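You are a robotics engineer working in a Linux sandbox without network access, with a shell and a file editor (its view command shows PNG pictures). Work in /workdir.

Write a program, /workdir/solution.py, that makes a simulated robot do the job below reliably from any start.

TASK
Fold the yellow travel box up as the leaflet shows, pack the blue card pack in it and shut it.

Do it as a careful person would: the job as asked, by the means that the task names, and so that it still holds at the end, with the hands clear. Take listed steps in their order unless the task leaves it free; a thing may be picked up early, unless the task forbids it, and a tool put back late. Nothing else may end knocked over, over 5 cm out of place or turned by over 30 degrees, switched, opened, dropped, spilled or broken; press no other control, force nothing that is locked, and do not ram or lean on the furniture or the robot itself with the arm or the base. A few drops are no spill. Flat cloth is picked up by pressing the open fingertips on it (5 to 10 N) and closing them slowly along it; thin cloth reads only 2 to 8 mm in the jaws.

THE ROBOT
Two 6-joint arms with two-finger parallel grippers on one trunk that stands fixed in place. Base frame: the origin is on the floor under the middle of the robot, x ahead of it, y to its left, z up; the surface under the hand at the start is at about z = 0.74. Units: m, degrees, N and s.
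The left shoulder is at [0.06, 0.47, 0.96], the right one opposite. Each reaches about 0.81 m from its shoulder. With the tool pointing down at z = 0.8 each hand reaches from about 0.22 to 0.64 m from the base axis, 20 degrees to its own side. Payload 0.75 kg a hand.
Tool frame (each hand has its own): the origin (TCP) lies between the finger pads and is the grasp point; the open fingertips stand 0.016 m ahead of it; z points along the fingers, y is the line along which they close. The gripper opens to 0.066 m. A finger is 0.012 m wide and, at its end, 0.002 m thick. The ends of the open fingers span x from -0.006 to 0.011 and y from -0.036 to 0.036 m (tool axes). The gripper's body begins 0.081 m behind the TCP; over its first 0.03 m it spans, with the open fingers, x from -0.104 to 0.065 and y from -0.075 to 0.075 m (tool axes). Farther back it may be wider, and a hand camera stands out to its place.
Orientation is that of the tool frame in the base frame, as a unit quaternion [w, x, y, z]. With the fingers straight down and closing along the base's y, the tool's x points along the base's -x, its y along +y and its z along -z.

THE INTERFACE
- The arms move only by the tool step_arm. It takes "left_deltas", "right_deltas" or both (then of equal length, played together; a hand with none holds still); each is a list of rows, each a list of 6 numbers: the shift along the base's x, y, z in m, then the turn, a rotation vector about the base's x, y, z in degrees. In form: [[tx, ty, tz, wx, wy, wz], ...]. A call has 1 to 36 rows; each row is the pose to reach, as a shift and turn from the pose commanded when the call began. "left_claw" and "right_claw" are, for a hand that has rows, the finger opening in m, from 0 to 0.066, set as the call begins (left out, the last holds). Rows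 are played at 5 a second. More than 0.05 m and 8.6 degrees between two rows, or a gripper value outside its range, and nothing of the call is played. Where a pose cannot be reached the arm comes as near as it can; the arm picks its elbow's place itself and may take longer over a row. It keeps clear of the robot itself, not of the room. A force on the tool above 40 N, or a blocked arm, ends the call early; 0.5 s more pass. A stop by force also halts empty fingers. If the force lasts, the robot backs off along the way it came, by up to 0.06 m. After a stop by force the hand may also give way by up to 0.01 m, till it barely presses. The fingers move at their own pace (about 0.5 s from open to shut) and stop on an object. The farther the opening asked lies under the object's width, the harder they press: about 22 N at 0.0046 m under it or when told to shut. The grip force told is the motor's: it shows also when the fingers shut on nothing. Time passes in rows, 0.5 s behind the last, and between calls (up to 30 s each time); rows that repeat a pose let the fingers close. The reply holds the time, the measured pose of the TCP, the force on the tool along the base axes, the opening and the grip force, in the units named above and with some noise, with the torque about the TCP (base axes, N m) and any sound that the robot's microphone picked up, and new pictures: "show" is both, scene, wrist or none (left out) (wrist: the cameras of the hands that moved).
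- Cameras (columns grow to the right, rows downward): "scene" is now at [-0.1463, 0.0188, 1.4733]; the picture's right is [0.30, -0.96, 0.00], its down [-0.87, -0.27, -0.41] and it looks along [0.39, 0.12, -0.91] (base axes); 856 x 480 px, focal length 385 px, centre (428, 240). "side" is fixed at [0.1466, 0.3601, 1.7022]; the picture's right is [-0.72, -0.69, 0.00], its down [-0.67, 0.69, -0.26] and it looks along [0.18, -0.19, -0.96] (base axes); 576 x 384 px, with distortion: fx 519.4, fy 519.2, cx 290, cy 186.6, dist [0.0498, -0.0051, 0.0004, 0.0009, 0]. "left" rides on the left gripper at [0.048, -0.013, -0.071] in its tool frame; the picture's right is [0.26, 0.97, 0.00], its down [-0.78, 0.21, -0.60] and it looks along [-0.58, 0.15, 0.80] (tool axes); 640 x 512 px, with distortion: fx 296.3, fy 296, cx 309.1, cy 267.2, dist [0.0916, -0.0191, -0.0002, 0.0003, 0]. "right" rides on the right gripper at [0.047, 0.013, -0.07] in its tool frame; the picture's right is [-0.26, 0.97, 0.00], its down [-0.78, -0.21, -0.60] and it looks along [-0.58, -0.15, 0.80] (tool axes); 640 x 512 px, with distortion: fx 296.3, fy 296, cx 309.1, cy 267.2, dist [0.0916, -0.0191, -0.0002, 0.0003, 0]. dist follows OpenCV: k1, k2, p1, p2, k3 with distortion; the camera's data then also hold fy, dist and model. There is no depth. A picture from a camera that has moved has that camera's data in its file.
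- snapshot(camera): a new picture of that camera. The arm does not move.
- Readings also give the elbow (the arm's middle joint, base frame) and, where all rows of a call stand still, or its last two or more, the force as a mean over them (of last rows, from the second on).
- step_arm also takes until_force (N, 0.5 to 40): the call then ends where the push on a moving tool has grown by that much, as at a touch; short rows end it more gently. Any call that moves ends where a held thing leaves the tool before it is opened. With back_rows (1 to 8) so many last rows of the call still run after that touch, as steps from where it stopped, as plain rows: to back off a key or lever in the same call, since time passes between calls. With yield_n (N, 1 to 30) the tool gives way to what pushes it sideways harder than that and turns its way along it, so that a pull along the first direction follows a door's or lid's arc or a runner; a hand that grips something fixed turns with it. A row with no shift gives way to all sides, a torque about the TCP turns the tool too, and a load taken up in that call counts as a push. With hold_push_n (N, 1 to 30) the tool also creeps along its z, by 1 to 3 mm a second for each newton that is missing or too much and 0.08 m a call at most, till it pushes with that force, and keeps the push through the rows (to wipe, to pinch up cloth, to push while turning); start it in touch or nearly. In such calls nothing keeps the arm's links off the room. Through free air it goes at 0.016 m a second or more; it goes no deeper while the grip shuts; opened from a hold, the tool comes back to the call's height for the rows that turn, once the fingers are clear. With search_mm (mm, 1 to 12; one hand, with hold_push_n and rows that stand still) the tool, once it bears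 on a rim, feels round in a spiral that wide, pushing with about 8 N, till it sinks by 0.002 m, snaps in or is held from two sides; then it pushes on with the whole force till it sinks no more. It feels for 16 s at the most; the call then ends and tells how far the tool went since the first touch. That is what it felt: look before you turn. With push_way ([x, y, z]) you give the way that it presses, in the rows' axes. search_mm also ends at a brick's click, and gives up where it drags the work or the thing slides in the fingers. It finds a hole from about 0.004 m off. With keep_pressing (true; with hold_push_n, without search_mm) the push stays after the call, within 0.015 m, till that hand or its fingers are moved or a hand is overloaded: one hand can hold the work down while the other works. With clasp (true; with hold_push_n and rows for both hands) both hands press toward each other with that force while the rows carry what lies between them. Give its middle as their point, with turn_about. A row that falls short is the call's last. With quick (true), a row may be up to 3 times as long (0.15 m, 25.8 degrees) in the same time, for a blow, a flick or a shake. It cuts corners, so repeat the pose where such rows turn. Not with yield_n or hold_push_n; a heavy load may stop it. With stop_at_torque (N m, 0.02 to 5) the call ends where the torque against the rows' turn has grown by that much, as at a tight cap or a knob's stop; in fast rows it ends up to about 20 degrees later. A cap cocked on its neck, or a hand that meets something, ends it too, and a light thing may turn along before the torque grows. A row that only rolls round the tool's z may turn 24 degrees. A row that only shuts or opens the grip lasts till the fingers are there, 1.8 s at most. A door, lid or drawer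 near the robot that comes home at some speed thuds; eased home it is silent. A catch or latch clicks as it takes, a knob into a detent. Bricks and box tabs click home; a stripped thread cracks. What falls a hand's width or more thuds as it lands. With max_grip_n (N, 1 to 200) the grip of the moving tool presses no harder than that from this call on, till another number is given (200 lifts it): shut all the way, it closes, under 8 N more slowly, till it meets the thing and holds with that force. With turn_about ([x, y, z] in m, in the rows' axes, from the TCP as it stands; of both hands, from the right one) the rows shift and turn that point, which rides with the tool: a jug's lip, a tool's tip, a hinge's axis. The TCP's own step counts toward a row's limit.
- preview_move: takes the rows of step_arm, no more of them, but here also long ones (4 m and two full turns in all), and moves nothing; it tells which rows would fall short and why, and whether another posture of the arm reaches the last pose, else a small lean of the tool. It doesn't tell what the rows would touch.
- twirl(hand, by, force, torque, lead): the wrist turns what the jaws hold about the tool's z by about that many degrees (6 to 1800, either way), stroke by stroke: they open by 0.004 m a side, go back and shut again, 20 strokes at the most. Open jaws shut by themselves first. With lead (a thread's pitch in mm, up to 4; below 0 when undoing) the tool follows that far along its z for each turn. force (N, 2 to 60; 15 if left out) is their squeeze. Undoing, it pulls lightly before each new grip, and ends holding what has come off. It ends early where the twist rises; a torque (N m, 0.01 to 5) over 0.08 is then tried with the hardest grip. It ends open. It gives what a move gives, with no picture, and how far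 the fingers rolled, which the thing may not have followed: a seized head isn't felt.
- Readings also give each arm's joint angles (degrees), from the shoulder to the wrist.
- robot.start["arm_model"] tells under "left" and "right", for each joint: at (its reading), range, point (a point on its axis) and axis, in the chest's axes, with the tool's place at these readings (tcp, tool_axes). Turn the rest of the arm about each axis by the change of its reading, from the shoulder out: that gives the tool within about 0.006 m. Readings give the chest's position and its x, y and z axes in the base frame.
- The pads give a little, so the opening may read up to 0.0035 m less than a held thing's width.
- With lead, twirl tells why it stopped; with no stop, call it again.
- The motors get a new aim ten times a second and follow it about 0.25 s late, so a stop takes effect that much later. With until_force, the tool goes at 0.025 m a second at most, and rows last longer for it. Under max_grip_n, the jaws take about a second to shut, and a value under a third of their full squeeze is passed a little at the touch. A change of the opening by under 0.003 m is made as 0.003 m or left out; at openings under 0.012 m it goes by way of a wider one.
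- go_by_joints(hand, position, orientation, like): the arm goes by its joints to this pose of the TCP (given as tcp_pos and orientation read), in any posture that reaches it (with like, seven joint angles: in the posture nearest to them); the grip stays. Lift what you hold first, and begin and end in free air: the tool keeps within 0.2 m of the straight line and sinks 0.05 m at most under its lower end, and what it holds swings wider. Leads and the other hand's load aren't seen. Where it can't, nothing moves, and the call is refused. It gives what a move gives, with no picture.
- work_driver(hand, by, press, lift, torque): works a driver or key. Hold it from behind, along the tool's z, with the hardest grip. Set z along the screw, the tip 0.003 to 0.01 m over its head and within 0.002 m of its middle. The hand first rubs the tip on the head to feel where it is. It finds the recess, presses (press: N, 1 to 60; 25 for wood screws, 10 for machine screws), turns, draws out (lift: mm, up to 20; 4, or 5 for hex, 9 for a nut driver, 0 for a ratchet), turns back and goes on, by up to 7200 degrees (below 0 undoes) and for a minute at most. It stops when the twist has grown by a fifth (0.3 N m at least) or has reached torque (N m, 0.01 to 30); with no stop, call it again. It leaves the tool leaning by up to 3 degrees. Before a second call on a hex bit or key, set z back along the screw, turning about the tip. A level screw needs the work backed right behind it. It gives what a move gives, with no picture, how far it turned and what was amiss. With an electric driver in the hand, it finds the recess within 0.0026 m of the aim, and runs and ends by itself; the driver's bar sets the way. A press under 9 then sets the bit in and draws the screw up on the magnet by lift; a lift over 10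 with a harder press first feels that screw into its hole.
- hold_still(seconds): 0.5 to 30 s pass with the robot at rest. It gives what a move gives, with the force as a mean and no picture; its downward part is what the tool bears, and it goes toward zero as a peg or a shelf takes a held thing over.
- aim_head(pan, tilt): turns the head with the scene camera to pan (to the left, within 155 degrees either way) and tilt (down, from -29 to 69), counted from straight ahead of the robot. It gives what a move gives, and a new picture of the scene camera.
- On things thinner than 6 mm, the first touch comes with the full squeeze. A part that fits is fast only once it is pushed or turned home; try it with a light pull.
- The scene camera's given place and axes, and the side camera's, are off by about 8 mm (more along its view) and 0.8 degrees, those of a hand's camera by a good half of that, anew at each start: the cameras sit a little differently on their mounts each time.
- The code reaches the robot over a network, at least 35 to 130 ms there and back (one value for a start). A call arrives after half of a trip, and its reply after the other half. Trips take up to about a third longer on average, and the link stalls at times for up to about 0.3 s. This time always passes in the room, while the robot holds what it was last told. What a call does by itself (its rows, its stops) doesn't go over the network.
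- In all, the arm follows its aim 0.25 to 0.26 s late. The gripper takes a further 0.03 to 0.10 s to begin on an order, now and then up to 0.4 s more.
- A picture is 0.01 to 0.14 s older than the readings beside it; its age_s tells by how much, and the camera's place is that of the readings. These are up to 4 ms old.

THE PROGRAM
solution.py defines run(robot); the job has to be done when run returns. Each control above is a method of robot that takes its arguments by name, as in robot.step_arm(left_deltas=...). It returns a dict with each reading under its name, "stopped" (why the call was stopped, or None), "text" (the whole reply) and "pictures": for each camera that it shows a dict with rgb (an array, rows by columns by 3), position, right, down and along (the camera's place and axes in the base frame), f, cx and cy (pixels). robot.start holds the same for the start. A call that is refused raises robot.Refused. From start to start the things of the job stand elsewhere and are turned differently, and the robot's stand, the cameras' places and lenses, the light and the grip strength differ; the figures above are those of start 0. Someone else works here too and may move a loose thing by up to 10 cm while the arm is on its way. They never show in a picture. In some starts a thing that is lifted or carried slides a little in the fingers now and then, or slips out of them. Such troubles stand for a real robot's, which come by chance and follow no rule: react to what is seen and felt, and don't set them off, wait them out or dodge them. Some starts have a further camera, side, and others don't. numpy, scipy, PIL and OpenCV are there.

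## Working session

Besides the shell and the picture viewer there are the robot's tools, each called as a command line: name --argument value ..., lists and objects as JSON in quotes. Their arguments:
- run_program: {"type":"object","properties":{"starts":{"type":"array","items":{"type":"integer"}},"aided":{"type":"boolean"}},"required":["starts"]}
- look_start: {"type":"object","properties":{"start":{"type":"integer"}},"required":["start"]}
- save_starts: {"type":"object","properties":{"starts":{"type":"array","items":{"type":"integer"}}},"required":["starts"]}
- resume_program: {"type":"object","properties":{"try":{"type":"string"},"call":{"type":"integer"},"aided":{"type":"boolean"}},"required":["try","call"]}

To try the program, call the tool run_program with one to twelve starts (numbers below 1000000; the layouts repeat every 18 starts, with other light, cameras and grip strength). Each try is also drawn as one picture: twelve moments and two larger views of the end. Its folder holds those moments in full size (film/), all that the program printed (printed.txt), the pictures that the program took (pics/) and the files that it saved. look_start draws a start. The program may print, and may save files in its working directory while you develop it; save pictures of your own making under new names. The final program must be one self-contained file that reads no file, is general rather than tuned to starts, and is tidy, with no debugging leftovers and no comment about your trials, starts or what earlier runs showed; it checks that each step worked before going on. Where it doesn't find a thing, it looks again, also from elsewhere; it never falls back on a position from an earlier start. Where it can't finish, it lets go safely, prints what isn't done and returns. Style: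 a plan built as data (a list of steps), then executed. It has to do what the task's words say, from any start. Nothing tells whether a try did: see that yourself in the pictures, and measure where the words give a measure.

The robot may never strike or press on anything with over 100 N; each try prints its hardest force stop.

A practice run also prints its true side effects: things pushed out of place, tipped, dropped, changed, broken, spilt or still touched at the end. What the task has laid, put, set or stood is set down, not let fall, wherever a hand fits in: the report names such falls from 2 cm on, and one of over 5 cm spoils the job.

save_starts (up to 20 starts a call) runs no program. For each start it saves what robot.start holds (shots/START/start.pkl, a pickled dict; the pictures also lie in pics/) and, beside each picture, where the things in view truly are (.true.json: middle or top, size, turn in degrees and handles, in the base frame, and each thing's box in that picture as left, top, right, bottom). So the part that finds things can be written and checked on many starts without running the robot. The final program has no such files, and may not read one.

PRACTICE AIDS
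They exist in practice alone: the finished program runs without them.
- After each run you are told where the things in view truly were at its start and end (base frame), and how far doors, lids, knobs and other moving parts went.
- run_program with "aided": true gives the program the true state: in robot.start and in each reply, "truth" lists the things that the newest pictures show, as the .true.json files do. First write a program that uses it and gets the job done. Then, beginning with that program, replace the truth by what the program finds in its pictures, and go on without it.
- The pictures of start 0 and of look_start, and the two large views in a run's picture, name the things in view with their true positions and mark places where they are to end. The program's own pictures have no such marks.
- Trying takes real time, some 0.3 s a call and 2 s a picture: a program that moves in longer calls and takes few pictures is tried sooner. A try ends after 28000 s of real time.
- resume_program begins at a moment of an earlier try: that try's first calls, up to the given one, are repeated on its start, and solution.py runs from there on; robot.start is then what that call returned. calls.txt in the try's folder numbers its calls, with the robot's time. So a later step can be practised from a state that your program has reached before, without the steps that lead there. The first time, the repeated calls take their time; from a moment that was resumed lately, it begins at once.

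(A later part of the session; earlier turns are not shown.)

```bash
cd /workdir; cat src/60_plan.py; cat src/45_bench.py
```

```text
# ---------------------------------------------------------------- the plan

@dataclass
class Step:
    """An action with its arguments, done with the box near a spot. It is repeated until its goal is met: either ranges for some
    creases' angles, or a test. Before a repeat, the steps that it `needs` are seen to again. An `optional` step may fall short."""
    name: str
    action: str
    arguments: tuple = ()
    goal: object = None
    spot: object = None
    tries: int = 4
    optional: bool = False
    needs: tuple = ()

    def met(self, folder):
        return self.goal(folder) if callable(self.goal) else self.goal is not None and folder.meets(self.goal)


def move_box(name, spot):
    return Step(name, "drag_box", (spot,), lambda folder: folder.lies_at(spot))


def side_wall(hand, lid):
    flap = side_flap(hand)
    uprights = (
        Step("set the front wall upright", "sweep_round", ("left", FRONT_NUDGE), {"front": (86, 100)}, WALL_SPOT, 2, True),
        Step("lean the lid back", "twist", (other(hand), lid_back(lid)), {"lid": (-45, 6 - 0.55 * lid), "back": (86, 96)}, WALL_SPOT, 3, True))
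    return [
        *uprights,
        Step(f"raise the {hand} outer wall", "scoop", (hand, flap, 70), {hand + " outer": (22, 100)}, WALL_SPOT, 6),
        Step(f"fold the {hand} inner wall over the ears", "roll_wall", (hand, flap.holds),
             {hand + " outer": (82, 98), hand + " top": (70, 110)}, needs=uprights),
        Step(f"click the {hand} wall's tabs home", "seat_wall", (hand,), Folder.tabs_clicked, None, 3, True),
        Step(f"note that the {hand} wall stands", "trust_wall", (hand,)),
    ]


PLAN = [
    Step("find the blank, the pack and the leaflet", "survey"),
    Step("slide the pack out of the way", "clear_pack", (), Folder.pack_is_clear),
    move_box("square the blank up", NEAR_SPOT),
    Step("match the hands to their cameras", "calibrate"),
    Step("tip a wing up as a handle", "scoop", ("left", WING, 42), {"left wing": (16, 90)}, NEAR_SPOT, 6),
    Step("raise the back wall", "raise_flap", ("left", BACK, (97, 85, 72), 20), {"back": (28, 100)}, NEAR_SPOT),
    move_box("slide the box out", BACK_SPOT),
    Step("raise the back wall clear of the leaflet", "sweep_round", ("left", BACK_HALF),
         lambda folder: folder.limit(BACK_SPOT) > 0.39 or folder.meets({"back": (60, 100)}), BACK_SPOT),
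    move_box("slide the box farther out", FRONT_SPOT),
    Step("crease the front wall", "tip_and_raise", ("left", FRONT, 153, 20), {"front": (82, 100)}, FRONT_SPOT, 6),
    Step("crease the back wall", "sweep_round", ("left", BACK_OVER), {"back": (80, 100)}, BACK_SPOT),
    *[Step(f"fold the {hand} {wall} ear in", "sweep_round", (hand, ear(hand, wall)), {f"{hand} {wall} ear": (74, 110)}, WALL_SPOT)
      for hand in HANDS for wall in ("front", "back")],
    *side_wall("right", 24),
    *side_wall("left", 45),
    Step("put the pack in the box", "load_pack", (), Folder.pack_is_in, WALL_SPOT),
    move_box("draw the box nearer", CLOSE_SPOT),
    Step("crease the tuck flap", "twist", ("right", TUCK), {"tuck": (35, 75)}),
    *[Step(f"bend the {hand} wing in", "twist", (hand, wing(hand)), {hand + " wing": (30, 110)}) for hand in ("right", "left")],
    *[Step(f"crease the {hand} wing", "squeeze_wing", (hand, FLOOR_FRONT), {hand + " wing": (78, 110)}) for hand in HANDS],
    Step("lower the lid with the wings inside", "twist", ("right", LID_DOWN), {"lid": (20, 100)}, CLOSE_SPOT),
    Step("tuck the flap in and shut the lid", "tuck_in", ("right",), {"lid": (70, 100)}, CLOSE_SPOT),
    Step("press the lid home", "press_lid", ("right",), {"lid": (81, 100)}),
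]


def achieve(folder, step):
    """Does one step. After a mishap it backs off, finds the things again and tries once more."""
    mishap = False
    for attempt in range(step.tries):
        try:
            if mishap:
                folder.recover(step.goal if isinstance(step.goal, dict) else ())
            mishap = False
            if step.met(folder):
                return
            for earlier in step.needs if attempt else ():
                achieve(folder, earlier)
            folder.attempt = attempt
            if step.spot is not None and not folder.lies_at(step.spot, 1.7):
                folder.drag_box(step.spot)
            getattr(folder, step.action)(*step.arguments)
            if step.goal is None or step.met(folder):
                return
        except (Failed, folder.robot.Refused) as trouble:
            print(f"Trying to {step.name}: {trouble}.")
            mishap = True
    if not step.optional:
        raise Failed(f"the robot could not {step.name}")
    print(f"Going on, though the robot could not quite {step.name}.")
    if mishap:
        folder.recover(())


def run(robot):
    folder, left = Folder(robot), list(PLAN)
    try:
        while left:
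            achieve(folder, left[0])
            del left[0]
    except (Failed, robot.Refused) as trouble:
        print(f"Stopped, as {trouble}. Not done: {'; '.join(step.name for step in left)}.")
    try:
        folder.withdraw()
    except (Failed, robot.Refused) as trouble:
        print(f"The hands could not be parked: {trouble}.")


# ---------------------------------------------------------------- working at the table

HOLDING = 16


@dataclass
class Holds:
    """Places (mm) at which the box may be held down, the best first, and how far apart the fingers stand."""
    us: tuple
    vs: tuple
    span: float = 0

    def on(self, side):
        return replace(self, vs=tuple(side * v for v in self.vs))


def parking(hand):
    return Pose([0.3, 0.36 * SIDE[hand], 0.96], attitude(-30 * SIDE[hand]))


def pressing_attitudes(hand):
    """Ways to stand a hand on its fingertips, each with a cost."""
    side = SIDE[hand]
    leans = [(0, 0)] + list(product((15, 24, 34, 45), (55, 90, 110, 135, 160)))
    return [(lean * 0.08 * MM + abs(heading + 45) * 0.01 * MM, attitude(heading * side, lean, toward * side))
            for (lean, toward), heading in product(leans, range(-180, 180, 30))]


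class Bench(Rig):
    """The robot with what it knows of the things on the table."""

    def __init__(self, robot):
        super().__init__(robot)
        self.pack, self.packed, self.leaflet = None, False, np.zeros((0, 3))
        self.holder, self.held, self.attempt = None, None, 0

    def body(self, hand):
        return arm_cloud(self.arms[hand].kinematics, self.joints(hand), self.arms[hand].width)

    def crowds(self, hand, cloud, margin=AMPLE):
        return cKDTree(self.body(hand)).query(cloud, distance_upper_bound=margin)[0].min() < margin

    def meets(self, goal):
        return all(least <= self.belief.angle(crease)[0] <= most for crease, (least, most) in goal.items())

    def surroundings(self):
        heights = np.arange(0, 0.25, SPACING)[:, None, None]
        leaflet = (self.leaflet + heights * [0.15, 0, 1]).reshape(-1, 3)
        return np.vstack([ROBOT_PLATE, leaflet] + ([self.pack(surface(PACK))] if self.pack and not self.packed else []))

    def box(self, changes=None, but=()):
        """The box's cloud, with some creases at other angles (degrees) than now."""
        angles = self.belief.angles() | {name: angle * DEG for name, angle in (changes or {}).items()}
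        cloud = box_cloud(self.belief.frame(), angles, but)
        return np.vstack([cloud, self.belief.frame()(surface(PACK))]) if self.packed else cloud

    def track(self, hand, poses):
        """The joint angles along a list of poses, and the least ease on the way."""
        kinematics = self.arms[hand].kinematics
        q, miss = kinematics.posture(poses[0])
        route = [q]
        for pose in poses[1:]:
            q, more = kinematics.solve(pose, q)
            route, miss = route + [q], max(miss, more)
        return route, min(map(kinematics.ease, route)) if miss < 0.5 * MM else -1

    def choose(self, hand, ways, width, room, least=6 * MM, tips=False, ample=AMPLE):
        """Of ways (cost, poses, result), the result of the one that is best in reach and in the clear."""
        best, choice, least = -np.inf, None, least * 0.6 ** self.attempt
        for cost, poses, result in sorted(ways, key=lambda way: way[0]):
            if ample - cost <= best:
                break
            clear = min(ample, *(room.clearance(pose(gripper_cloud(round(width, 2), tips))) for pose in poses))
            if clear < least or clear - cost <= best:
                continue
            route, ease = self.track(hand, poses)
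            if ease < 0:
                continue
            clear = min(ample, *(room.clearance(arm_cloud(self.arms[hand].kinematics, q, width, tips)) for q in route))
            score = clear - cost - 0.6 * MM * max(0, 15 - ease / DEG)
            if clear >= least and score > best:
                best, choice = score, result
                self.chosen = (clear, cost, ease / DEG)  #DEV
        if choice is None:
            raise NoRoom(f"the {hand} hand has no room to work")
        return choice

    def grip(self, hand, width, pause=3, **options):
        """Opens or shuts the fingers where the hand is."""
        self.move({hand: [(self.aim(hand), self.arms[hand].push)]}, grip={hand: width}, pause=pause, **options)

    def travel(self, hand, pose, width=None, **options):
        """Takes a free hand to a pose by a clear way, its fingers opened no wider than they must be."""
        arm = self.arms[hand]
        width = arm.width if width is None else width
        narrow = min(width, arm.width)
        room = Room(self.surroundings(), self.box(), self.body(other(hand)))
        start, (goal, miss) = self.joints(hand), arm.kinematics.posture(pose)
        if miss > 2 * MM:
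            raise Failed(f"the {hand} hand cannot reach {pose.p.round(3)}")
        if self.crowds(other(hand), arm_cloud(arm.kinematics, goal, width), 5 * MM):
            raise Failed(f"the {other(hand)} hand is in the way")
        ends = [(arm.kinematics.pose(q).p, room.clearance(arm_cloud(arm.kinematics, q, narrow)) - 2 * MM) for q in (start, goal)]

        def spare(q):
            """The room at some joint angles beyond what is wanted there: less of it near the way's ends."""
            place = arm.kinematics.pose(q).p
            wanted = min(18 * MM, *(clear + 0.15 * np.linalg.norm(place - end) for end, clear in ends))
            return room.clearance(arm_cloud(arm.kinematics, q, narrow)) / max(wanted, 1 * MM)

        def exits(q):
            here = arm.kinematics.pose(q)
            ways = [[], [drawn_back(here, 0.05)], [raised(here, 0.06)], [raised(here, 0.13)]]
            ways += [[first, Pose(first.p + [-0.02, 0.1 * SIDE[hand], 0.03], first.R)] for first in ways[1] + ways[2]]
            ways += [way + [parking(hand)] for way in ways[:4]]
            tracks = [[q] + [arm.kinematics.posture(stop)[0] for stop in way] for way in ways]
            return [track for track in tracks if np.abs(np.diff(track[:2], axis=0)).sum() < 3 or len(track) == 2]

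        def length(stops):
            return (np.abs(np.diff(stops, axis=0)) * [3, 3, 3, 1, 1, 1]).max(1).sum() + 0.05 * len(stops)

        @lru_cache
        def leg(a, b):
            steps = np.linspace(a, b, 2 + int(length([a, b]) / (5 * DEG)))
            return steps, min(map(spare, steps))

        best = (-np.inf, None)
        for stops in sorted((a + b[::-1] for a, b in product(exits(start), exits(goal))), key=length):
            legs = [leg(tuple(a), tuple(b)) for a, b in zip(stops, stops[1:])]
            clear = min(clear for _, clear in legs)
            if clear > best[0]:
                best = (clear, np.vstack([steps for steps, _ in legs]))
            if clear >= 1:
                break
        if best[0] < 0.5:
            raise Failed(f"the {hand} hand has no clear way")
        if width < arm.width - 3 * MM:
            self.grip(hand, width, 1)
        more = arm.adrift or width > narrow + 3 * MM
        self.swing(hand, best[1], **({} if more else options))
        if arm.adrift:
            self.jump(hand, arm.command, like=self.reply[hand + "_joint angles"])
        if more:
            self.move({hand: [pose]}, grip={hand: width}, pause=2, **options)

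    def sweep(self, hand, poses, width):
        """The clouds of an arm that goes through these poses."""
        return [arm_cloud(self.arms[hand].kinematics, q, width) for q in self.track(hand, poses)[0]]

    def on_box(self, pose, force=(0, 0, 0)):
        """A stop given in the box's frame."""
        frame = self.belief.frame()
        return frame @ pose, frame.R @ force

    def picture(self, camera):
        fresh = camera in self.reply.get("pictures", {})
        return self.view(camera, self.reply if fresh else None)

    def fit_box(self, view, slid=2 * MM):
        """Fits the box to a picture, allowing for ever larger slides. Tells whether it fits."""
        belief = self.belief
        before, best = (belief.x, belief.P), None
        for spread, crept in ((slid, 1.2 * DEG), (slid + 4 * MM, 3 * DEG), (slid + 12 * MM, 6 * DEG)):
            belief.x, belief.P = before[0].copy(), before[1].copy()
            belief.doubt(spread, crept)
            agree = belief.fit(view, belief.box_edges)
            if best is None or agree.sum() > 1.15 * best[0].sum() + 5:
                best = (agree, belief.x, belief.P)
            if best[0].sum() > 0.8 * len(best[0]):
                break
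        fits = best[0].sum() >= 0.45 * len(best[0]) - 5
        belief.x, belief.P = best[1:] if fits else before
        self.seen = (best[0].sum(), best[0].sum() / max(1, len(best[0])))  #DEV
        return fits

    def look(self, camera, slid=2 * MM):
        if not any(self.fit_box(self.picture(each), slid) for each in (camera, "scene")):
            raise Failed("the box is not where it was")

    def viewpoints(self, hand, crease):
        """Cameras that show a crease's panel: as they stand, and then the hand's from above and from the side."""
        yield hand
        yield "scene"
        for leans, towards in (((10, 25), (90, 135, 180)), ((50, 40), (90, 65, 115))):
            middle, ways = self.belief.poses()[crease](PANELS[crease].middle()), []
            for (k, lean), (j, toward), heading, away in product(enumerate(leans), enumerate(towards), range(-180, 180, 45), (0.08, 0.12)):
                pose = drawn_back(hand_at(middle, attitude(heading, lean, toward * SIDE[hand])), away)
                ways.append(((k + j + 50 * away) * MM + 0.01 * abs(self.aim(hand).gap(pose)[1]), [pose], pose))
            try:
                room = Room(self.surroundings(), self.box(), arm=[self.body(other(hand))])
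                self.travel(hand, self.choose(hand, ways, WIDE_OPEN, room, 15 * MM, True), WIDE_OPEN, show="wrist")
            except Failed:
                continue
            yield hand

    def measure(self, hand, crease, expected):
        """Finds a crease's angle afresh, from more pictures until they leave no doubt."""
        belief, degrees = self.belief, np.arange(-46 if crease == "lid" else -2, 130, 2.0)
        support, fits = -np.minimum(((degrees - expected) / 12) ** 2, 3), False
        belief.expect(crease, expected, 6)
        for camera in self.viewpoints(hand, crease):
            view, before = self.picture(camera), (belief.x.copy(), belief.P.copy())
            fitted = self.fit_box(view)
            support += belief.support(view, crease, degrees)
            peak = degrees[support.argmax()]
            if abs(peak - belief.angle(crease)[0]) > 4:
                belief.x, belief.P = before
                belief.expect(crease, peak, 3)
                fitted = self.fit_box(view)
            fits |= fitted
            self.lead = (camera, peak, support.max() - support[np.abs(degrees - peak) > 10].max())  #DEV
            if fitted and support.max() > support[np.abs(degrees - peak) > 10].max() + 8:
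                break
        if not fits:
            raise Failed("the box is not where it was")

    def scenes(self):
        """Pictures of the table from the head, turned in several ways."""
        for pan, tilt in ((5, 55), (25, 50), (-20, 50)):
            self.take(self.robot.aim_head(pan=pan, tilt=tilt))
            yield self.picture("scene")

    def locate_box(self, headings):
        """Finds the box anywhere on the table, and the leaflet beyond it. Returns the picture that shows them."""
        for view in self.scenes():
            for tried in (headings, np.arange(-6, 7, 2)):
                score, *place = find_box(self.belief, view, self.belief.heading() + tried)
                if score > 0.25:
                    self.belief.place(*place, 10 * MM, 2 * DEG)
            if score > 0.25 and self.fit_box(view):
                return view
        raise Failed("the box is not to be seen")

    def locate_pack(self, camera):
        """Finds the pack with a camera or, failing that, from the head. Tells whether it lay where it was thought to."""
        def views():
            yield self.picture(camera)
            for hand in HANDS:
                self.park(hand)
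            yield from self.scenes()

        for k, view in enumerate(views()):
            score, pose = find_pack(self.belief, view)
            if score > 0.7:
                before, self.pack = self.pack, pose
                return k == 0 and before is not None and before.gap(pose)[0] < 0.03
        raise Failed("the pack is not to be seen")

    def withdraw(self):
        """Gets both hands off the box, whatever they were doing, and parks them."""
        self.holder = None
        for hand, arm in self.arms.items():
            if self.crowds(hand, np.vstack([self.box(), self.belief.frame()(PANEL_CLOUDS["floor"])]), 0.03) or self.aim(hand).p[2] < TABLE_Z + 0.05:
                self.move({hand: [self.tool(hand)]}, grip={hand: max(arm.width, 0.014)}, pause=2, max_grip_n=200)
                for way_out in (drawn_back, raised):
                    with suppress(Failed):
                        self.move({hand: [way_out(self.aim(hand), 0.06)]}, speed=0.05)
                        break
        for hand in HANDS:
            try:
                self.park(hand)
            except Failed:
                with suppress(Failed):
                    self.move({hand: [raised(self.aim(hand), 0.08)]})
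                self.jump(hand, parking(hand))

    def let_go(self):
        """Lifts the hand that holds the box down."""
        hand, self.holder = self.holder, None
        if hand:
            here = self.aim(hand)
            self.move({hand: [raised(here, 2 * MM), drawn_back(raised(here, 12 * MM), 15 * MM)]}, speed=0.06)

    def park(self, hand):
        if self.holder == hand:
            self.let_go()
        if self.aim(hand).gap(parking(hand))[0] > 0.03:
            self.travel(hand, parking(hand))

    def holding(self, hand, spot):
        return self.holder == hand and np.allclose(spot.p, self.held.p) and np.allclose(spot.R, self.held.R)

    def pick_hold(self, hand, holds, arm, *clouds):
        """The best of some ways to press the box down that is clear of the other arm and of some clouds."""
        frame, ways = self.belief.frame(), []
        for (u, v), (cost, R) in product(product(holds.us, holds.vs), pressing_attitudes(hand)):
            if not holds.span or abs(R[2, 1]) < 0.01:
                spot = hand_at(np.array([u, v, 1]) * MM, R)
                cost += (0.1 * abs(u - holds.us[0]) + 0.2 * abs(v - holds.vs[0]) - 5 * self.holding(hand, spot)) * MM
                ways.append((cost, [frame @ spot, frame @ drawn_back(spot, 20 * MM)], spot))
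        return self.choose(hand, ways, holds.span, Room(self.surroundings(), self.box(), *clouds, arm=arm), ample=12 * MM)

    def touch_down(self, poses, force):
        """Lowers hands until they press on what lies near their poses. Returns how much higher than these each found it."""
        rise = dict.fromkeys(poses, 0.0)
        self.move({hand: [raised(pose, 6 * MM)] for hand, pose in poses.items()}, speed=0.06)
        for _ in range(5):
            self.move({hand: [(raised(pose, rise[hand]), -force * Z)] for hand, pose in poses.items()}, speed=0.03)
            misses = {hand: (self.tool(hand)(TIP_Z * Z) - self.aim(hand)(TIP_Z * Z))[2] for hand in poses}
            rise = {hand: rise[hand] + misses[hand] for hand in poses}
            if min(misses.values()) > -0.8 * MM:
                break
        return rise

    def press_down(self, hand, spot):
        self.move({hand: [self.on_box(drawn_back(spot, 8 * MM)), self.on_box(spot, -7 * Z)]}, speed=0.04)
        self.move({hand: [(self.tool(hand), -HOLDING * Z)]})
        self.holder, self.held = hand, spot

    def hold(self, hand, holds, *obstacles):
        """Has a hand hold the box down, clear of the other arm's sweep and of some clouds."""
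        spot = self.pick_hold(hand, holds, *obstacles)
        if self.holding(hand, spot):
            return
        self.let_go()
        poses = [self.belief.frame() @ each for each in (spot, drawn_back(spot, 20 * MM))]
        if self.crowds(other(hand), np.vstack(self.sweep(hand, poses, holds.span))):
            self.park(other(hand))
        self.travel(hand, poses[1], holds.span, show="wrist")
        self.look(hand)
        self.press_down(hand, spot)
```

```bash
cd /workdir; sed -n 290,416p src/50_job.py
```

```text
        self.let_go()
        flip, obstacles = self.plan_lift(hand, flap, np.linspace(first, angle, 7), (first, None, shift))
        spot, ways = self.pick_hold(helper, flap.holds, *obstacles), []
        for (k, (u, v)), (cost, R) in product(enumerate(product((200, 235), (15, 40))), pressing_attitudes(helper)):
            way = np.array([u, v * SIDE[helper], 2]), R
            ways.append((cost + k * MM, tipping(way, -2, -9), way))
        way = self.choose(helper, ways, 0, Room(self.surroundings(), self.box(), arm=obstacles[0][:2]), 12 * MM)
        outside = flap.stop(first, flip, shift=shift)[0]
        self.travel(hand, self.belief.frame() @ raised(outside, 20 * MM), flap.width, show="wrist")
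        self.look(hand)
        self.move({hand: [self.on_box(outside)]}, speed=0.04)
        self.travel(helper, tipping(way, -15)[0], 0, show="wrist")
        self.belief.expect("back", self.belief.angle("back")[0], 5)
        self.look(helper)
        self.move({helper: tipping(way, -4, 3, 10 + 2 * self.attempt)}, speed=0.04)
        self.move({hand: [self.on_box(flap.stop(first, flip)[0])]}, speed=0.03)
        self.move({helper: tipping(way, 3, -4, -12)}, speed=0.03)
        self.travel(helper, self.belief.frame() @ drawn_back(spot, 25 * MM), 0)
        self.press_down(helper, spot)
        self.belief.expect(flap.crease, first, 6)
        self.look(hand, 4 * MM)
        self.swing_up(hand, flap, flip, first, angle, dwell)

    def scoop(self, hand, flap, angle):
        """Works a fingertip under the edge of a flat flap and bends it up a little."""
        out = bearing(flap.out)
        along, start = np.cross(Z, out) * np.sign(flap.slide), -abs(flap.slide)
        flip, obstacles = self.plan_lift(hand, flap, np.linspace(0, angle, 4), (0, 4, (start * along + 10 * out + 24 * Z) * MM, 0),
                                         (0, 4, start * MM * along, 0))
        self.hold(other(hand), flap.holds, *obstacles)

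        def stop(lean, way, away, height, push=0, down=0, drag=0):
            pose = flap.stop(0, flip, lean, (way * along + away * out + (height - 1) * Z) * MM, 0)[0]
            return self.on_box(pose, drag * along - push * out - down * Z)

        def felt(lean):
            tip = [TIP_X, flip * flap.width / 2, TIP_Z]
            miss = self.belief.frame().R.T @ (self.tool(hand)(tip) - stop(lean, 0, 0, 0)[0](tip)) / MM
            return miss @ along, miss @ out, miss[2]

        def braced(push):
            return self.aim(other(hand)), self.on_box(Pose(), max(0, push - 5) * out - HOLDING * Z)[1]

        self.travel(hand, stop(4, start, 10, 25)[0], flap.width, show="wrist")
        self.look(hand)
        lean, (rise, force) = flap.lean[0], flap.rub
        for push in force + np.arange(3):
            self.move({hand: [stop(4, start, 6, 8)]})
            self.move({hand: [stop(4, start, 5, 0, 0, 4), stop(4, start, 0, 0, 6, 4), stop(4, start, 0, 0, max(6, push), 3)],
                       other(hand): [braced(0), braced(0), braced(push)]}, speed=0.02)
            way, away, table = felt(4)
            self.move({hand: [stop(4, way, away - height ** 2 / 80, table + height, push - height / 6) for height in np.linspace(0, rise, 4)]}, speed=0.01)
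            self.move({hand: [stop(4, way, away + 1, table + rise - 1), stop(4, way, away + 7, table + rise)], other(hand): [braced(0)]}, speed=0.012)
            self.move({hand: [stop(10, start, away + 5, table, 0, 4), stop(10, start, away, table, 6, 4)]}, speed=0.02)
            self.move({hand: [stop(12, start * 0.8, away, table, 5, 3, 3), stop(lean, 0, away - 4, table, 5, 2, 3)]}, speed=0.015, spin=15)
            if felt(lean)[1] < away - 2.2:
                break
            self.move({hand: [stop(lean, 0, away + 3, table + 1), stop(lean, 0, away + 8, table + 8)]}, speed=0.03)
        else:
            raise Failed("the fingertip did not get under the card")
        self.belief.expect(flap.crease, 4, 4)
        self.look(hand)
        self.swing_up(hand, flap, flip, 8, angle, 2)

    def sweep_round(self, hand, sweep):
        """Leads a panel round its crease with the closed fingers on its outer face, holds it there and lets it go."""
        name, angle, now = sweep.crease, sweep.angle + 3 * self.attempt, self.belief.angle(sweep.crease)[0]
        margin = 10 * MM / np.linalg.norm(np.cross(PANELS[name].axis, sweep.spot(0) - PANELS[name].pivot)) / DEG

        def stops(a, b, variant, push=0):
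            angles = np.linspace(a, b, 2 + int(abs(b - a) / 10))
            return [sweep.stop(self.belief, each, SIDE[hand], variant, push) for each in angles]

        ways = []
        for variant in product((0, -20, 20), (0, -6, 6), (0, -12, 12, 24)):
            poses = [pose for pose, _ in stops(now - margin, angle, variant)][::-2][::-1]
            ways.append((np.abs(variant) @ [0.1, 0.3, 0.2] * MM, poses, (variant, poses)))
        variant, poses = self.choose(hand, ways, 0, Room(self.surroundings(), self.box(but=moved_by(name))), 3 * MM, True)
        self.hold(other(hand), sweep.holds, self.sweep(hand, poses, 0),
                  *[self.box({name: each}) for each in np.linspace(now, angle, 6)])
        self.travel(hand, drawn_back(stops(now - margin, now, variant)[0][0], 0.06), 0, show="wrist")
        self.look(hand)
        self.move({hand: stops(now - margin, now, variant)[:1]}, speed=0.06)
        self.move({hand: stops(now, angle, variant, sweep.force)}, speed=0.05)
        self.take(self.robot.hold_still(seconds=sweep.dwell))
        self.belief.expect_all({name: sweep.rest * angle} | sweep.stirs)
        self.move({hand: stops(angle, (sweep.rest - 0.05) * angle - margin, variant)}, speed=0.06)
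        self.move({hand: [drawn_back(self.aim(hand), 0.06)]}, show="wrist")
        self.measure(hand, name, sweep.rest * angle)

    def twist(self, hand, twist):
        """Pinches a panel from its side, bends it by the wrist, holds it there and lets it go."""
        side, ways = SIDE[hand], []
        bent, rest = twist.path[-2:]
        for (k, slant), flip in product(enumerate(twist.slants), (1, -1)):
            grip = hand_at(np.array([twist.spot[0], twist.spot[1] * side, 0]) * MM, pointing(bearing(-side * (90 + slant)), flip * Z))
            poses = [pose for a, b in zip([{}] + twist.path, twist.path[:-1]) for pose, _ in twist.stops(self.belief, grip, a, b)]
            ways.append((k * MM, [drawn_back(poses[0], 0.07)] + poses, (grip, poses)))
        grip, poses = self.choose(hand, ways, 0.04, Room(self.surroundings(), self.box(but=moved_by("lid"))))
        if twist.holds:
            self.hold(other(hand), twist.holds, self.sweep(hand, poses, 0.04), *[self.box(each) for each in twist.path])
        else:
            self.let_go()
            self.park(other(hand))
        self.travel(hand, drawn_back(poses[0], 0.075), 0.05, show="wrist")
        self.look(hand)
        self.move({hand: twist.stops(self.belief, grip, {}, {})[:1]}, speed=0.06)
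        self.move({hand: [self.aim(hand)]}, grip={hand: 0}, pause=4)
        self.move({hand: [stop for a, b in zip([{}] + twist.path, twist.path[:-1]) for stop in twist.stops(self.belief, grip, a, b, 1)]}, speed=0.05)
        self.take(self.robot.hold_still(seconds=twist.dwell))
        self.move({hand: twist.stops(self.belief, grip, bent, rest, 0.5)}, speed=0.05)
        self.move({hand: [self.aim(hand)]}, grip={hand: 0.04}, pause=3)
        self.belief.expect_all(rest)
        self.move({hand: [drawn_back(self.aim(hand), 0.075)]}, show="wrist")
        self.measure(hand, *list(rest.items())[-1])

    def roll_wall(self, hand, holds):
        """Rolls a side wall's inner panel over the ears with one finger, and squeezes it home against the other."""
        side = SIDE[hand]

        def stop(v, w, lean, width, *push):
            R = turn(-12 * DEG * Y) @ attitude(0, lean, 90 * side)
            return self.on_box(hand_at(np.array([-32, v * side, w]) * MM, R, -side, width * MM), (0, push[0] * side, push[1]))

        def rising():
            if self.belief.angle(hand + " top")[0] > 30:
                return ROLL_AGAIN
```

```bash
cd /workdir; cat src/40_motion.py; cat dev/go.sh dev/full.py dev/build.py dev/odd.sh
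```

```text
# ---------------------------------------------------------------- moving

POINT_DOWN = np.diag([-1.0, 1, -1])


class Arm:
    """Keeps one arm's commanded joints, and leads them by their friction and sag."""
    FRICTION = np.array([0.3, 0.18, 0.25, 0.17, 0.15, 0.3]) * DEG
    FRICTION_PER_NM = np.array([0, 0.08, 0.06, 0, 0, 0]) * DEG
    SAG_PER_NM = np.array([0, 0.176, 0.155, 0.75, 0.5, 0]) * DEG
    GIVE_PER_NM = np.array([0.72, 0.22, 0.26, 1.1, 1.1, 0]) * DEG

    def __init__(self, start, hand):
        self.hand, self.kinematics = hand, Kinematics(start, hand)
        self.read(start)
        self.rest()
        self.halted()

    def read(self, reply):
        w, *xyz = reply[self.hand + "_orientation"]
        pose = Pose(reply[self.hand + "_tcp_pos"], Rotation.from_quat([*xyz, w]).as_matrix())
        rough = np.array(reply[self.hand + "_joint angles"])[Kinematics.JOINTS] * DEG
        self.joints = self.kinematics.solve(pose, rough)[0]
        self.width = reply[self.hand + "_grip_width"]
        self.force = np.array(reply[self.hand + "_contact_force"])

    def rest(self):
        """Takes the measured joints as the aim."""
        self.aim, self.lead, self.strain, self.push = self.joints, np.zeros(6), np.zeros(6), np.zeros(3)

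    def halted(self):
        """The robot has stopped the arm and holds it where it is, so its commanded pose is known only roughly."""
        self.command = self.kinematics.pose(self.joints - self.SAG_PER_NM * self.kinematics.gravity(self.joints))
        self.adrift = True

    def lacking(self):
        """The further push that would take the fingertips to where they were sent."""
        tool, axes, points = self.kinematics.forward(self.aim)
        levers = np.cross(axes, tool(TIP_Z * Z) - points)
        miss = tool(TIP_Z * Z) - self.kinematics.pose(self.joints)(TIP_Z * Z)
        return np.linalg.solve(levers.T @ (levers * self.GIVE_PER_NM[:, None]), miss)

    def commands(self, path):
        """The poses to command so that the joints pass through the given angles, pushing with the given forces."""
        poses = []
        for q, push in path:
            tool, axes, points = self.kinematics.forward(q)
            torque, weight = np.cross(axes, tool(TIP_Z * Z) - points) @ push, self.kinematics.gravity(q)
            strain = self.GIVE_PER_NM * torque
            self.lead = np.clip(self.lead + (q + strain - self.aim - self.strain) / (0.15 * DEG), -1, 1)
            self.aim, self.strain, self.push = q, strain, push
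            friction = self.FRICTION + self.FRICTION_PER_NM * np.abs(weight - torque)
            poses.append(self.kinematics.pose(q + strain - self.SAG_PER_NM * weight + friction * self.lead))
        return poses


def row_marks(spans):
    """For legs that take so many seconds: each row's leg, and how far along it the row lies."""
    times = np.r_[0, np.cumsum(np.maximum(spans, 1e-3))]
    marks = np.interp(np.linspace(0, times[-1], int(np.ceil(5 * times[-1])) + 1)[1:], times, range(len(times)))
    legs = np.minimum(marks.astype(int), len(spans) - 1)
    return list(zip(legs, marks - legs))


class Rig:
    """The robot, moved in true places of the base frame."""

    def __init__(self, robot):
        self.robot, self.carrying, self.clicks = robot, False, 0
        self.arms = {hand: Arm(robot.start, hand) for hand in HANDS}
        self.belief = Belief({hand: arm.kinematics for hand, arm in self.arms.items()})

    def take(self, reply):
        for arm in self.arms.values():
            arm.read(reply)
        self.reply = reply
        self.clicks += str(reply.get("heard")).count("click")

    def tool(self, hand):
        """Where the hand is."""
        return self.belief.tool(hand, self.arms[hand].joints)

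    def aim(self, hand):
        """Where the hand was last sent."""
        return self.belief.tool(hand, self.arms[hand].aim)

    def view(self, camera, reply=None):
        reply = reply or self.robot.snapshot(camera=camera)
        return View(camera, reply["pictures"][camera], {hand: arm.joints for hand, arm in self.arms.items()},
                    {hand: arm.width for hand, arm in self.arms.items()})

    def jump(self, hand, pose, **options):
        """Goes by the joints to a pose as read, after which the commanded pose is known exactly."""
        arm = self.arms[hand]
        *xyz, w = Rotation.from_matrix(pose.R).as_quat()
        self.take(self.robot.go_by_joints(hand=hand, position=pose.p.tolist(), orientation=[float(v) for v in (w, *xyz)], **options))
        arm.rest()
        arm.command, arm.adrift = pose, False

    def joints(self, hand):
        """The true angles that the joints were last sent to."""
        return self.arms[hand].aim + self.belief.x[Belief.OFFSETS[hand]]

    def move(self, paths, speed=0.1, spin=30, **options):
        """Takes each hand, in step, through its list of poses, each with the force to push there if any."""
        count = max(len(path) for path in paths.values())
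        legs, pushes = {}, {}
        for hand, path in paths.items():
            stops = [(self.aim(hand), self.arms[hand].push), *path, *[path[-1]] * (count - len(path))]
            legs[hand] = [stop[0] if isinstance(stop, tuple) else stop for stop in stops]
            pushes[hand] = np.array([stop[1] if isinstance(stop, tuple) else np.zeros(3) for stop in stops], float)
        spans = [[max(*(legs[hand][k].gap(legs[hand][k + 1]) / np.array([speed, spin * DEG])),
                      np.linalg.norm(pushes[hand][k + 1] - pushes[hand][k]) / 12) for k in range(count)]
                 for hand in paths]
        rows = {hand: [] for hand in paths}
        for hand, leg in legs.items():
            q = self.joints(hand)
            for k, share in row_marks(np.max(spans, 0)):
                q, miss = self.arms[hand].kinematics.solve(leg[k].toward(leg[k + 1], share), q)
                if miss > 4 * MM:
                    raise Failed(f"the {hand} hand cannot reach {leg[k + 1].p.round(3)}")
                rows[hand].append((q, pushes[hand][k] + share * (pushes[hand][k + 1] - pushes[hand][k])))
        self.follow(rows, **options)

    def swing(self, hand, route, **options):
        """Takes a free hand through closely spaced joint angles."""
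        poses = [self.arms[hand].kinematics.pose(q) for q in route]
        spans = [max(*(a.gap(b) / np.array([0.18, 36 * DEG])), np.abs(step).max() / (45 * DEG))
                 for a, b, step in zip(poses, poses[1:], np.diff(route, axis=0))]
        rows = [(route[k] + share * (route[k + 1] - route[k]), np.zeros(3)) for k, share in row_marks(spans)]
        self.follow({hand: rows}, **options)

    def follow(self, rows, grip=None, pause=0, **options):
        """Plays rows of joint angles and pushes. Where only a flap has slipped from the fingers, it goes on."""
        commands = {}
        for hand, path in rows.items():
            path = [(q - self.belief.x[Belief.OFFSETS[hand]], push) for q, push in path + path[-1:] * pause]
            commands[hand] = self.arms[hand].commands(path)
        options |= {hand + "_claw": float(width) for hand, width in (grip or {}).items()}
        while any(commands.values()):
            commands = in_short_rows({hand: [self.arms[hand].command] + poses for hand, poses in commands.items()})
            left, before = len(next(iter(commands.values()))), {hand: arm.command for hand, arm in self.arms.items()}
            call = {name: value for name, value in options.items() if name != "show" or left <= 36}
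            for hand, poses in commands.items():
                call[hand + "_deltas"] = [[*(pose.p - before[hand].p).tolist(), *(rotvec(pose.R @ before[hand].R.T) / DEG).tolist()]
                                          for pose in poses[:36]]
                self.arms[hand].command = poses[:36][-1]
            self.take(self.robot.step_arm(**call))
            trouble, done = self.reply["stopped"] or next((key for key in self.reply if "out of reach" in key), None), 36
            if trouble:
                for arm in self.arms.values():
                    arm.halted()
                if self.carrying or "left the tool" not in trouble:
                    self.give_up_moving()
                    raise Failed(f"a move was cut short: {trouble}")
                done = max(0, int(re.search(r"\d+", trouble).group()) - 2)
                commands = {hand: commands.get(hand, [before[hand]] * left) for hand in HANDS}
            commands = {hand: poses[done:] for hand, poses in commands.items()}

    def give_up_moving(self):
        for arm in self.arms.values():
            arm.rest()


def in_short_rows(commands):
    """Each hand's poses after its first, with more put between those that lie too far apart for one row."""
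    steps = np.array([[a.gap(b) for a, b in zip(poses, poses[1:])] for poses in commands.values()])
    parts = (steps / [0.048, 8.3 * DEG]).max(axis=(0, 2)).astype(int) + 1
    return {hand: [a.toward(b, (k + 1) / count) for a, b, count in zip(poses, poses[1:], parts) for k in range(count)]
            for hand, poses in commands.items()}


def hand_at(point, R, finger=0, width=0):
    """The tool's pose that puts a fingertip (finger +1 or -1; 0: between both) at a point."""
    return Pose(np.asarray(point) - R @ [TIP_X, finger * width / 2, TIP_Z], R)


def pointing(along, closing):
    """The tool's axes for fingers that point one way and close along another."""
    along = unit(along)
    across = unit(np.cross(closing, along))
    return np.array([across, np.cross(along, across), along]).T


def attitude(heading, lean=0, toward=0):
    """Fingers down, turned by `heading`; then the wrist leans by `lean` toward the bearing `toward` (degrees)."""
    return turn(lean * DEG * np.array([-np.sin(toward * DEG), np.cos(toward * DEG), 0])) @ turn(heading * DEG * Z) @ POINT_DOWN


def raised(pose, height):
    return Pose(pose.p + height * Z, pose.R)


def drawn_back(pose, length):
    return Pose(pose.p - length * pose.R[:, 2], pose.R)


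def other(hand):
    return HANDS[1 - HANDS.index(hand)]
#!/bin/bash
# go.sh [checkpoint|-] [stop step|None] [trace steps]
cd /workdir
F="None"; [ -n "$1" ] && [ "$1" != "-" ] && F="'$1'"
{ echo "FINE=${FINE:-0};FROM=$F;STOP=${2:-None};TRACE=[${3}]"; cat dev/full.py; } > dev/_go.py
python3 dev/build.py dev/_go.py
[ "$F" != "None" ] && python3 -c "import pickle;d=pickle.load(open('runs/$1','rb'));print('resume at call',d['n'])"
exit 0
import sys
def run(robot):
    g=begin(robot,FROM);dry=getattr(robot,'dry',0)==1
    if not FROM and not dry: sys.stdout=open('log.txt','w',buffering=1)
    first=int(re.search(r'ck_(\d+)',FROM).group(1)) if FROM else 0
    if FROM and int(FROM[:3])<=76 and first>10: first+=-1+(first>20)+(first>25)
    try:
        for k,step in list(enumerate(PLAN))[first:STOP]:
            g.ck('%02d'%k);n=g.robot.n;g.trace=k in TRACE
            if dry and g.verbose: print('#',k,step.name)
            if k in TRACE: step.tries=1
            try: achieve(g,step)
            finally:
                if not dry and g.robot.n>n: print(f'#{k} c{n} {step.name[:24]} x{g.attempt+1}:',g.errors())
        g.ck('%02d'%(k+1));g.trace=False
        if STOP is None: g.withdraw()
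    except Failed as e: print('GAVE UP',e);print('GAVE UP',e,file=sys.__stdout__)
    if not dry: g.robot.snapshot(camera='scene');print('END',ang(g))
import sys,glob
s=''.join(open(f).read() for f in sorted(glob.glob('/workdir/src/*.py')))
open('/workdir/dev/core.py','w').write(s+'\n'+open('/workdir/dev/harness.py').read())
if len(sys.argv)>1: s+='\n'+open('/workdir/dev/harness.py').read()+'\n'+open(sys.argv[1]).read()
else: s=''.join(l for l in s.splitlines(True) if not l.rstrip().endswith('#DEV'))
open('/workdir/solution.py','w').write(s)
compile(s,'solution.py','exec')
#!/bin/bash
for d in "$@"; do echo "== $d"; cat $d/printed.txt $(ls $d/log.txt 2>/dev/null) | grep -E "LOST|WRONG|Trying|Going|STOPPED|GAVE|KEY| x[2-9]|heard|TILT|Stopped|Error|END" | grep -v "heard click, click$" | cut -c1-${W:-170}; done
```

```bash
cd /workdir; sed -n 205,222p runs/090_start48/calls.txt | cut -c1-260; cat dev/harness.py | head -120
```

```text
205 685.4 s step_arm
206 686.6 s step_arm
207 687.7 s step_arm
208 690.1 s step_arm
209 692.9 s step_arm
210 694.9 s step_arm
211 696.9 s step_arm
212 698.6 s step_arm
213 699.9 s step_arm
214 701.3 s step_arm
215 702.6 s step_arm
216 704.8 s step_arm
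217 706.2 s step_arm
218 707.5 s step_arm
219 709.4 s step_arm
220 712.6 s step_arm
221 716.5 s step_arm
222 718.5 s step_arm
# ---- development harness
import pickle,os,time,glob
np.set_printoptions(precision=2,suppress=True,linewidth=170)
def overlay(belief,view,gamma=.75):
    im=(255*(view.rgb/255.)**gamma).astype(np.uint8).copy();cam=belief.camera(view)[0];poses=belief.poses()
    P=np.array([poses[NAMES[k]](p) for k,p in zip(BLANK.panel,BLANK.point)]);px=view.project(cam,P)
    ok=view.inside(px)&(cam.inverse()(P)[:,2]>.02);lab,reach=BLANK.cast(poses,cam.p,unit(P-cam.p));ok&=reach>np.linalg.norm(P-cam.p,axis=1)-.004
    for q in px[ok]: im[int(q[1]+.5),int(q[0]+.5)]=(255,0,0)
    for q in getattr(view,'matched',[]):
        if view.inside(q): im[int(q[1]+.5),int(q[0]+.5)]=(0,0,255)
    return im
def sheet(ims,fn,cols=3):
    h=max(i.shape[0] for i in ims);w=max(i.shape[1] for i in ims);W=np.zeros((h*((len(ims)+cols-1)//cols),w*cols,3),np.uint8)
    for k,i in enumerate(ims): W[k//cols*h:k//cols*h+i.shape[0],k%cols*w:k%cols*w+i.shape[1]]=i
    cv2.imwrite(fn,W[...,::-1])
LOG=[]
class Count:
    """counts calls like calls.txt does"""
    def __init__(s,robot,n=0): s._r=robot;s.n=n;s.start=robot.start;s.truth={}
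    def __getattr__(s,k):
        if k in('dry','g'): return None
        if k=='Refused': return s._r.Refused
        f=getattr(s._r,k)
        def call(**kw):
            s.n+=1;r=f(**kw)
            if 'left_tcp_pos' in r and getattr(s,'g',None):
                [a.read(r) for a in s.g.arms.values()]
            for key,val in r.items():
                if key not in s.start and key not in('pictures','truth','stopped','text','taken') and 'mean' not in key and 'allow' not in key and 'heard' not in key and 'stop' not in key: print('  KEY',s.n,key,val)
            if r.get('pictures'): s.truth={t['name'].replace('yellow travel box ','').replace(' wall','').replace(' lid',''):t for t in r.get('truth',[])}
            if r.get('heard'): print('   c%d heard'%s.n,r['heard'])
            if r.get('stopped'): print('   c%d STOPPED'%s.n,r['stopped'][:110])
            return r
        return call
def ang(g,names=None):
    T=g.robot.truth;b=T.get('yellow travel box')
    short=lambda n:''.join(w[0] for w in n.split()) if ' ' in n else n
    return (f"box {b['centre']} {b['yaw']+90:.0f} t{b['tilt']} " if b else '')+' '.join(f"{short(n)}={t['now']:.0f}" for n,t in sorted(T.items()) if 'now' in t and (abs(t['now'])>=.5 if names is None else n in names))
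def checkpoint(g,name,extra=None):
    r=g.robot;g.robot=None;rep=g.reply;g.reply=None
    pickle.dump((r.n,{h:{k:(v if not isinstance(v,Pose) else (v.p,v.R)) for k,v in a.__dict__.items() if k!='kinematics'} for h,a in g.arms.items()},g.belief.x,g.belief.P,getattr(g,'start0',None) or {k:v for k,v in r.start.items() if k!='pictures'},extra),open(f'ck_{name}.pkl','wb'));g.robot=r;g.reply=rep
    print('CHECKPOINT',name,'call',r.n)
def restore(robot,path):
    n,arms,x,P,st,extra=pickle.load(open(path,'rb'))
    c=Count(robot,n);c.start=st;g=Rig(c);c.g=g;g.start0=st;g.belief.x,g.belief.P=x,P
    for h,d in arms.items():
        for k,v in d.items(): setattr(g.arms[h],k,Pose(*v) if isinstance(v,tuple) else v)
    g.reply=robot.start;g.extra=extra
    return g
SHOTS=[]
def shot(g,cam,tag='',crop=True):
    v=g.view(cam);im=(255*(v.rgb/255.)**.75).astype(np.uint8)
    if cam=='scene':
        c=v.project(v.stated,g.belief.frame()([0.03,0,.04])).astype(int);x0=np.clip(c[0]-100,0,im.shape[1]-200);y0=np.clip(c[1]-80,0,im.shape[0]-160)
        im=cv2.resize(im[y0:y0+160,x0:x0+200],(480,384),interpolation=cv2.INTER_CUBIC)
    else: im=cv2.resize(im[::-1,::-1],(480,384),interpolation=cv2.INTER_AREA)
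    im=im.copy();cv2.putText(im,f'{len(SHOTS)} {cam} {tag}',(5,16),0,.55,(255,255,255),1);SHOTS.append(im);sheet(SHOTS,'sheet.png',4)
    print(f'[{len(SHOTS)-1}] {tag}:',ang(g));return v
def tip(g,h,finger=0):
    return (g.belief.frame().inverse()@g.tool(h))([TIP_X,finger*g.arms[h].width/2,TIP_Z])*1e3
def B(g,p,R,finger=0,width=0): return g.belief.frame()@hand_at(np.array(p)*MM,R,finger,width)
def calib(robot):
    g=Rig(Count(robot));g.robot.g=g;b=g.belief
    for h in HANDS: g.jump(h,Pose([.33,.3*SIDE[h],1.0],attitude(-30*SIDE[h])))
    g.take(g.robot.aim_head(pan=5,tilt=55));v=g.view('scene',g.reply)
    sc,x,y,yaw=find_blank(b,v);b.place(x,y,yaw,20*MM,2*DEG);b.fit(v,b.box_edges)
    for h in HANDS:
        s=SIDE[h]
        for k,(p,R) in enumerate([((0,60*s,130),attitude(-20*s,10,120*s)),((-20,110*s,70),attitude(-90*s,30,100*s)),((30,120*s,60),attitude(0,35,90*s))]):
            g.move({h:[B(g,p,R)]},speed=.2,spin=40,show='wrist');v=g.view(h,g.reply)
            if k==0: b.fit(v,b.finger_edges)
            n=b.fit(v,b.box_edges)
        g.move({h:[B(g,(0,220*s,120),attitude(-40*s,30,90*s))]},speed=.2,spin=40)
    return g
def F(g,f): return g.belief.frame().R@np.array(f,float)
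def low(g,p,R,width=0,fingers=(1,-1)):
    "pose with the lowest tip corner at box point p (mm)"
    c=np.array([finger_corner(0,s,0,f,width) for s in(-1,1) for f in fingers])@R.T;k=c[c[:,2]<c[:,2].min()+1e-4].mean(0)
    return g.belief.frame()@Pose(np.array(p)*MM-k,R)
def lowtip(g,h):
    T=g.belief.frame().inverse()@g.tool(h);c=T(np.array([finger_corner(0,s,0,f,g.arms[h].width) for s in(-1,1) for f in (1,-1)]));return c[c[:,2]<c[:,2].min()+1e-3].mean(0)*1e3
def look(g,h,tag=''):
    b=g.belief;b.doubt(2*MM,1*DEG);v=shot(g,h,tag);n=b.fit(v,b.box_edges);return n
def zoom(g,h,finger,tag=''):
    v=g.view(h,g.reply if g.reply.get('pictures',{}).get(h) else None);b=g.belief
    c=v.project(b.camera(v)[0],g.tool(h)([TIP_X,finger*g.arms[h].width/2,TIP_Z])).astype(int);a=(255*(v.rgb/255.)**.6).astype(np.uint8)
    im=cv2.resize(cv2.getRectSubPix(a,(125,100),(float(c[0]),float(c[1])))[::-1,::-1],(300,240),interpolation=cv2.INTER_CUBIC).copy()
    cv2.putText(im,tag,(5,16),0,.55,(255,255,255),1);SHOTS.append(im);sheet(SHOTS,'sheet.png',5)
# ---- job harness
VIEWS=[];TRACED={}
def pack_state(g):
    enc=lambda v:('POSE',v.p,v.R) if isinstance(v,Pose) else v
    return dict(n=g.robot.n,arms={h:{k:enc(v) for k,v in a.__dict__.items() if k!='kinematics'} for h,a in g.arms.items()},x=g.belief.x.copy(),P=g.belief.P.copy(),locked=set(g.belief.locked),
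      own={k:enc(v) for k,v in g.__dict__.items() if k not in('robot','arms','belief','reply','trace','verbose')},start={k:v for k,v in g.robot.start.items() if k not in('pictures','truth')})
def unpack_state(g,d):
    dec=lambda v:Pose(*v[1:]) if isinstance(v,tuple) and len(v)==3 and isinstance(v[0],str) and v[0]=='POSE' else v
    g.belief.x,g.belief.P=d['x'].copy(),d['P'].copy();g.belief.locked=set(d.get('locked',()))
    for h,a in d['arms'].items():
        g.arms[h].adrift=False
        for k,v in a.items(): setattr(g.arms[h],k,dec(v))
    for k,v in d['own'].items(): setattr(g,k,dec(v))
class Dev(Folder):
    verbose=False;active='left';trace=False
    def move(s,paths,*a,**k):
        super().move(paths,*a,**k)
        if s.trace and not k.get('show') and getattr(s.robot,'dry',0)!=1:
            s.active=list(paths)[0];s.note(f'c{s.robot.n}',s.active)
            if len(paths)>1: print('      other',lowtip(s,other(s.active)).round(),s.arms[other(s.active)].force.round(),'lacking',[s.arms[h].lacking().round() for h in HANDS])
    def follow(s,rows,**k):
        n=len(next(iter(rows.values())));step=globals().get('FINE',0)
        if not(s.trace and step and n>step*1.5 and any(np.any(r[-1][1]) for r in rows.values())): return super().follow(rows,**k)
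        cuts=np.linspace(0,n,round(n/step)+1).astype(int)
        for a,b in zip(cuts,cuts[1:]):
            super().follow({h:r[a:b] for h,r in rows.items()},**(k if b==n else {q:w for q,w in k.items() if q not in('show','pause')}))
            if b<n: s.note(f'c{s.robot.n}.',[h for h in rows if h!=s.holder][0])
    def measure(s,hand,crease,expected):
        n=s.robot.n;super().measure(hand,crease,expected)
        if getattr(s.robot,'dry',0)==1: return
        t=s.robot.truth.get(TRUE.get(crease,crease));a=s.belief.angle(crease)[0]
        print(f"   c{s.robot.n} {crease}: exp {expected:.0f} got {a:.0f} true {t['now'] if t else -99:.0f} (calls {s.robot.n-n} {s.lead[0]} lead {s.lead[2]:.0f})"+(' WRONG' if t and abs(a-t['now'])>7 else ''))
```

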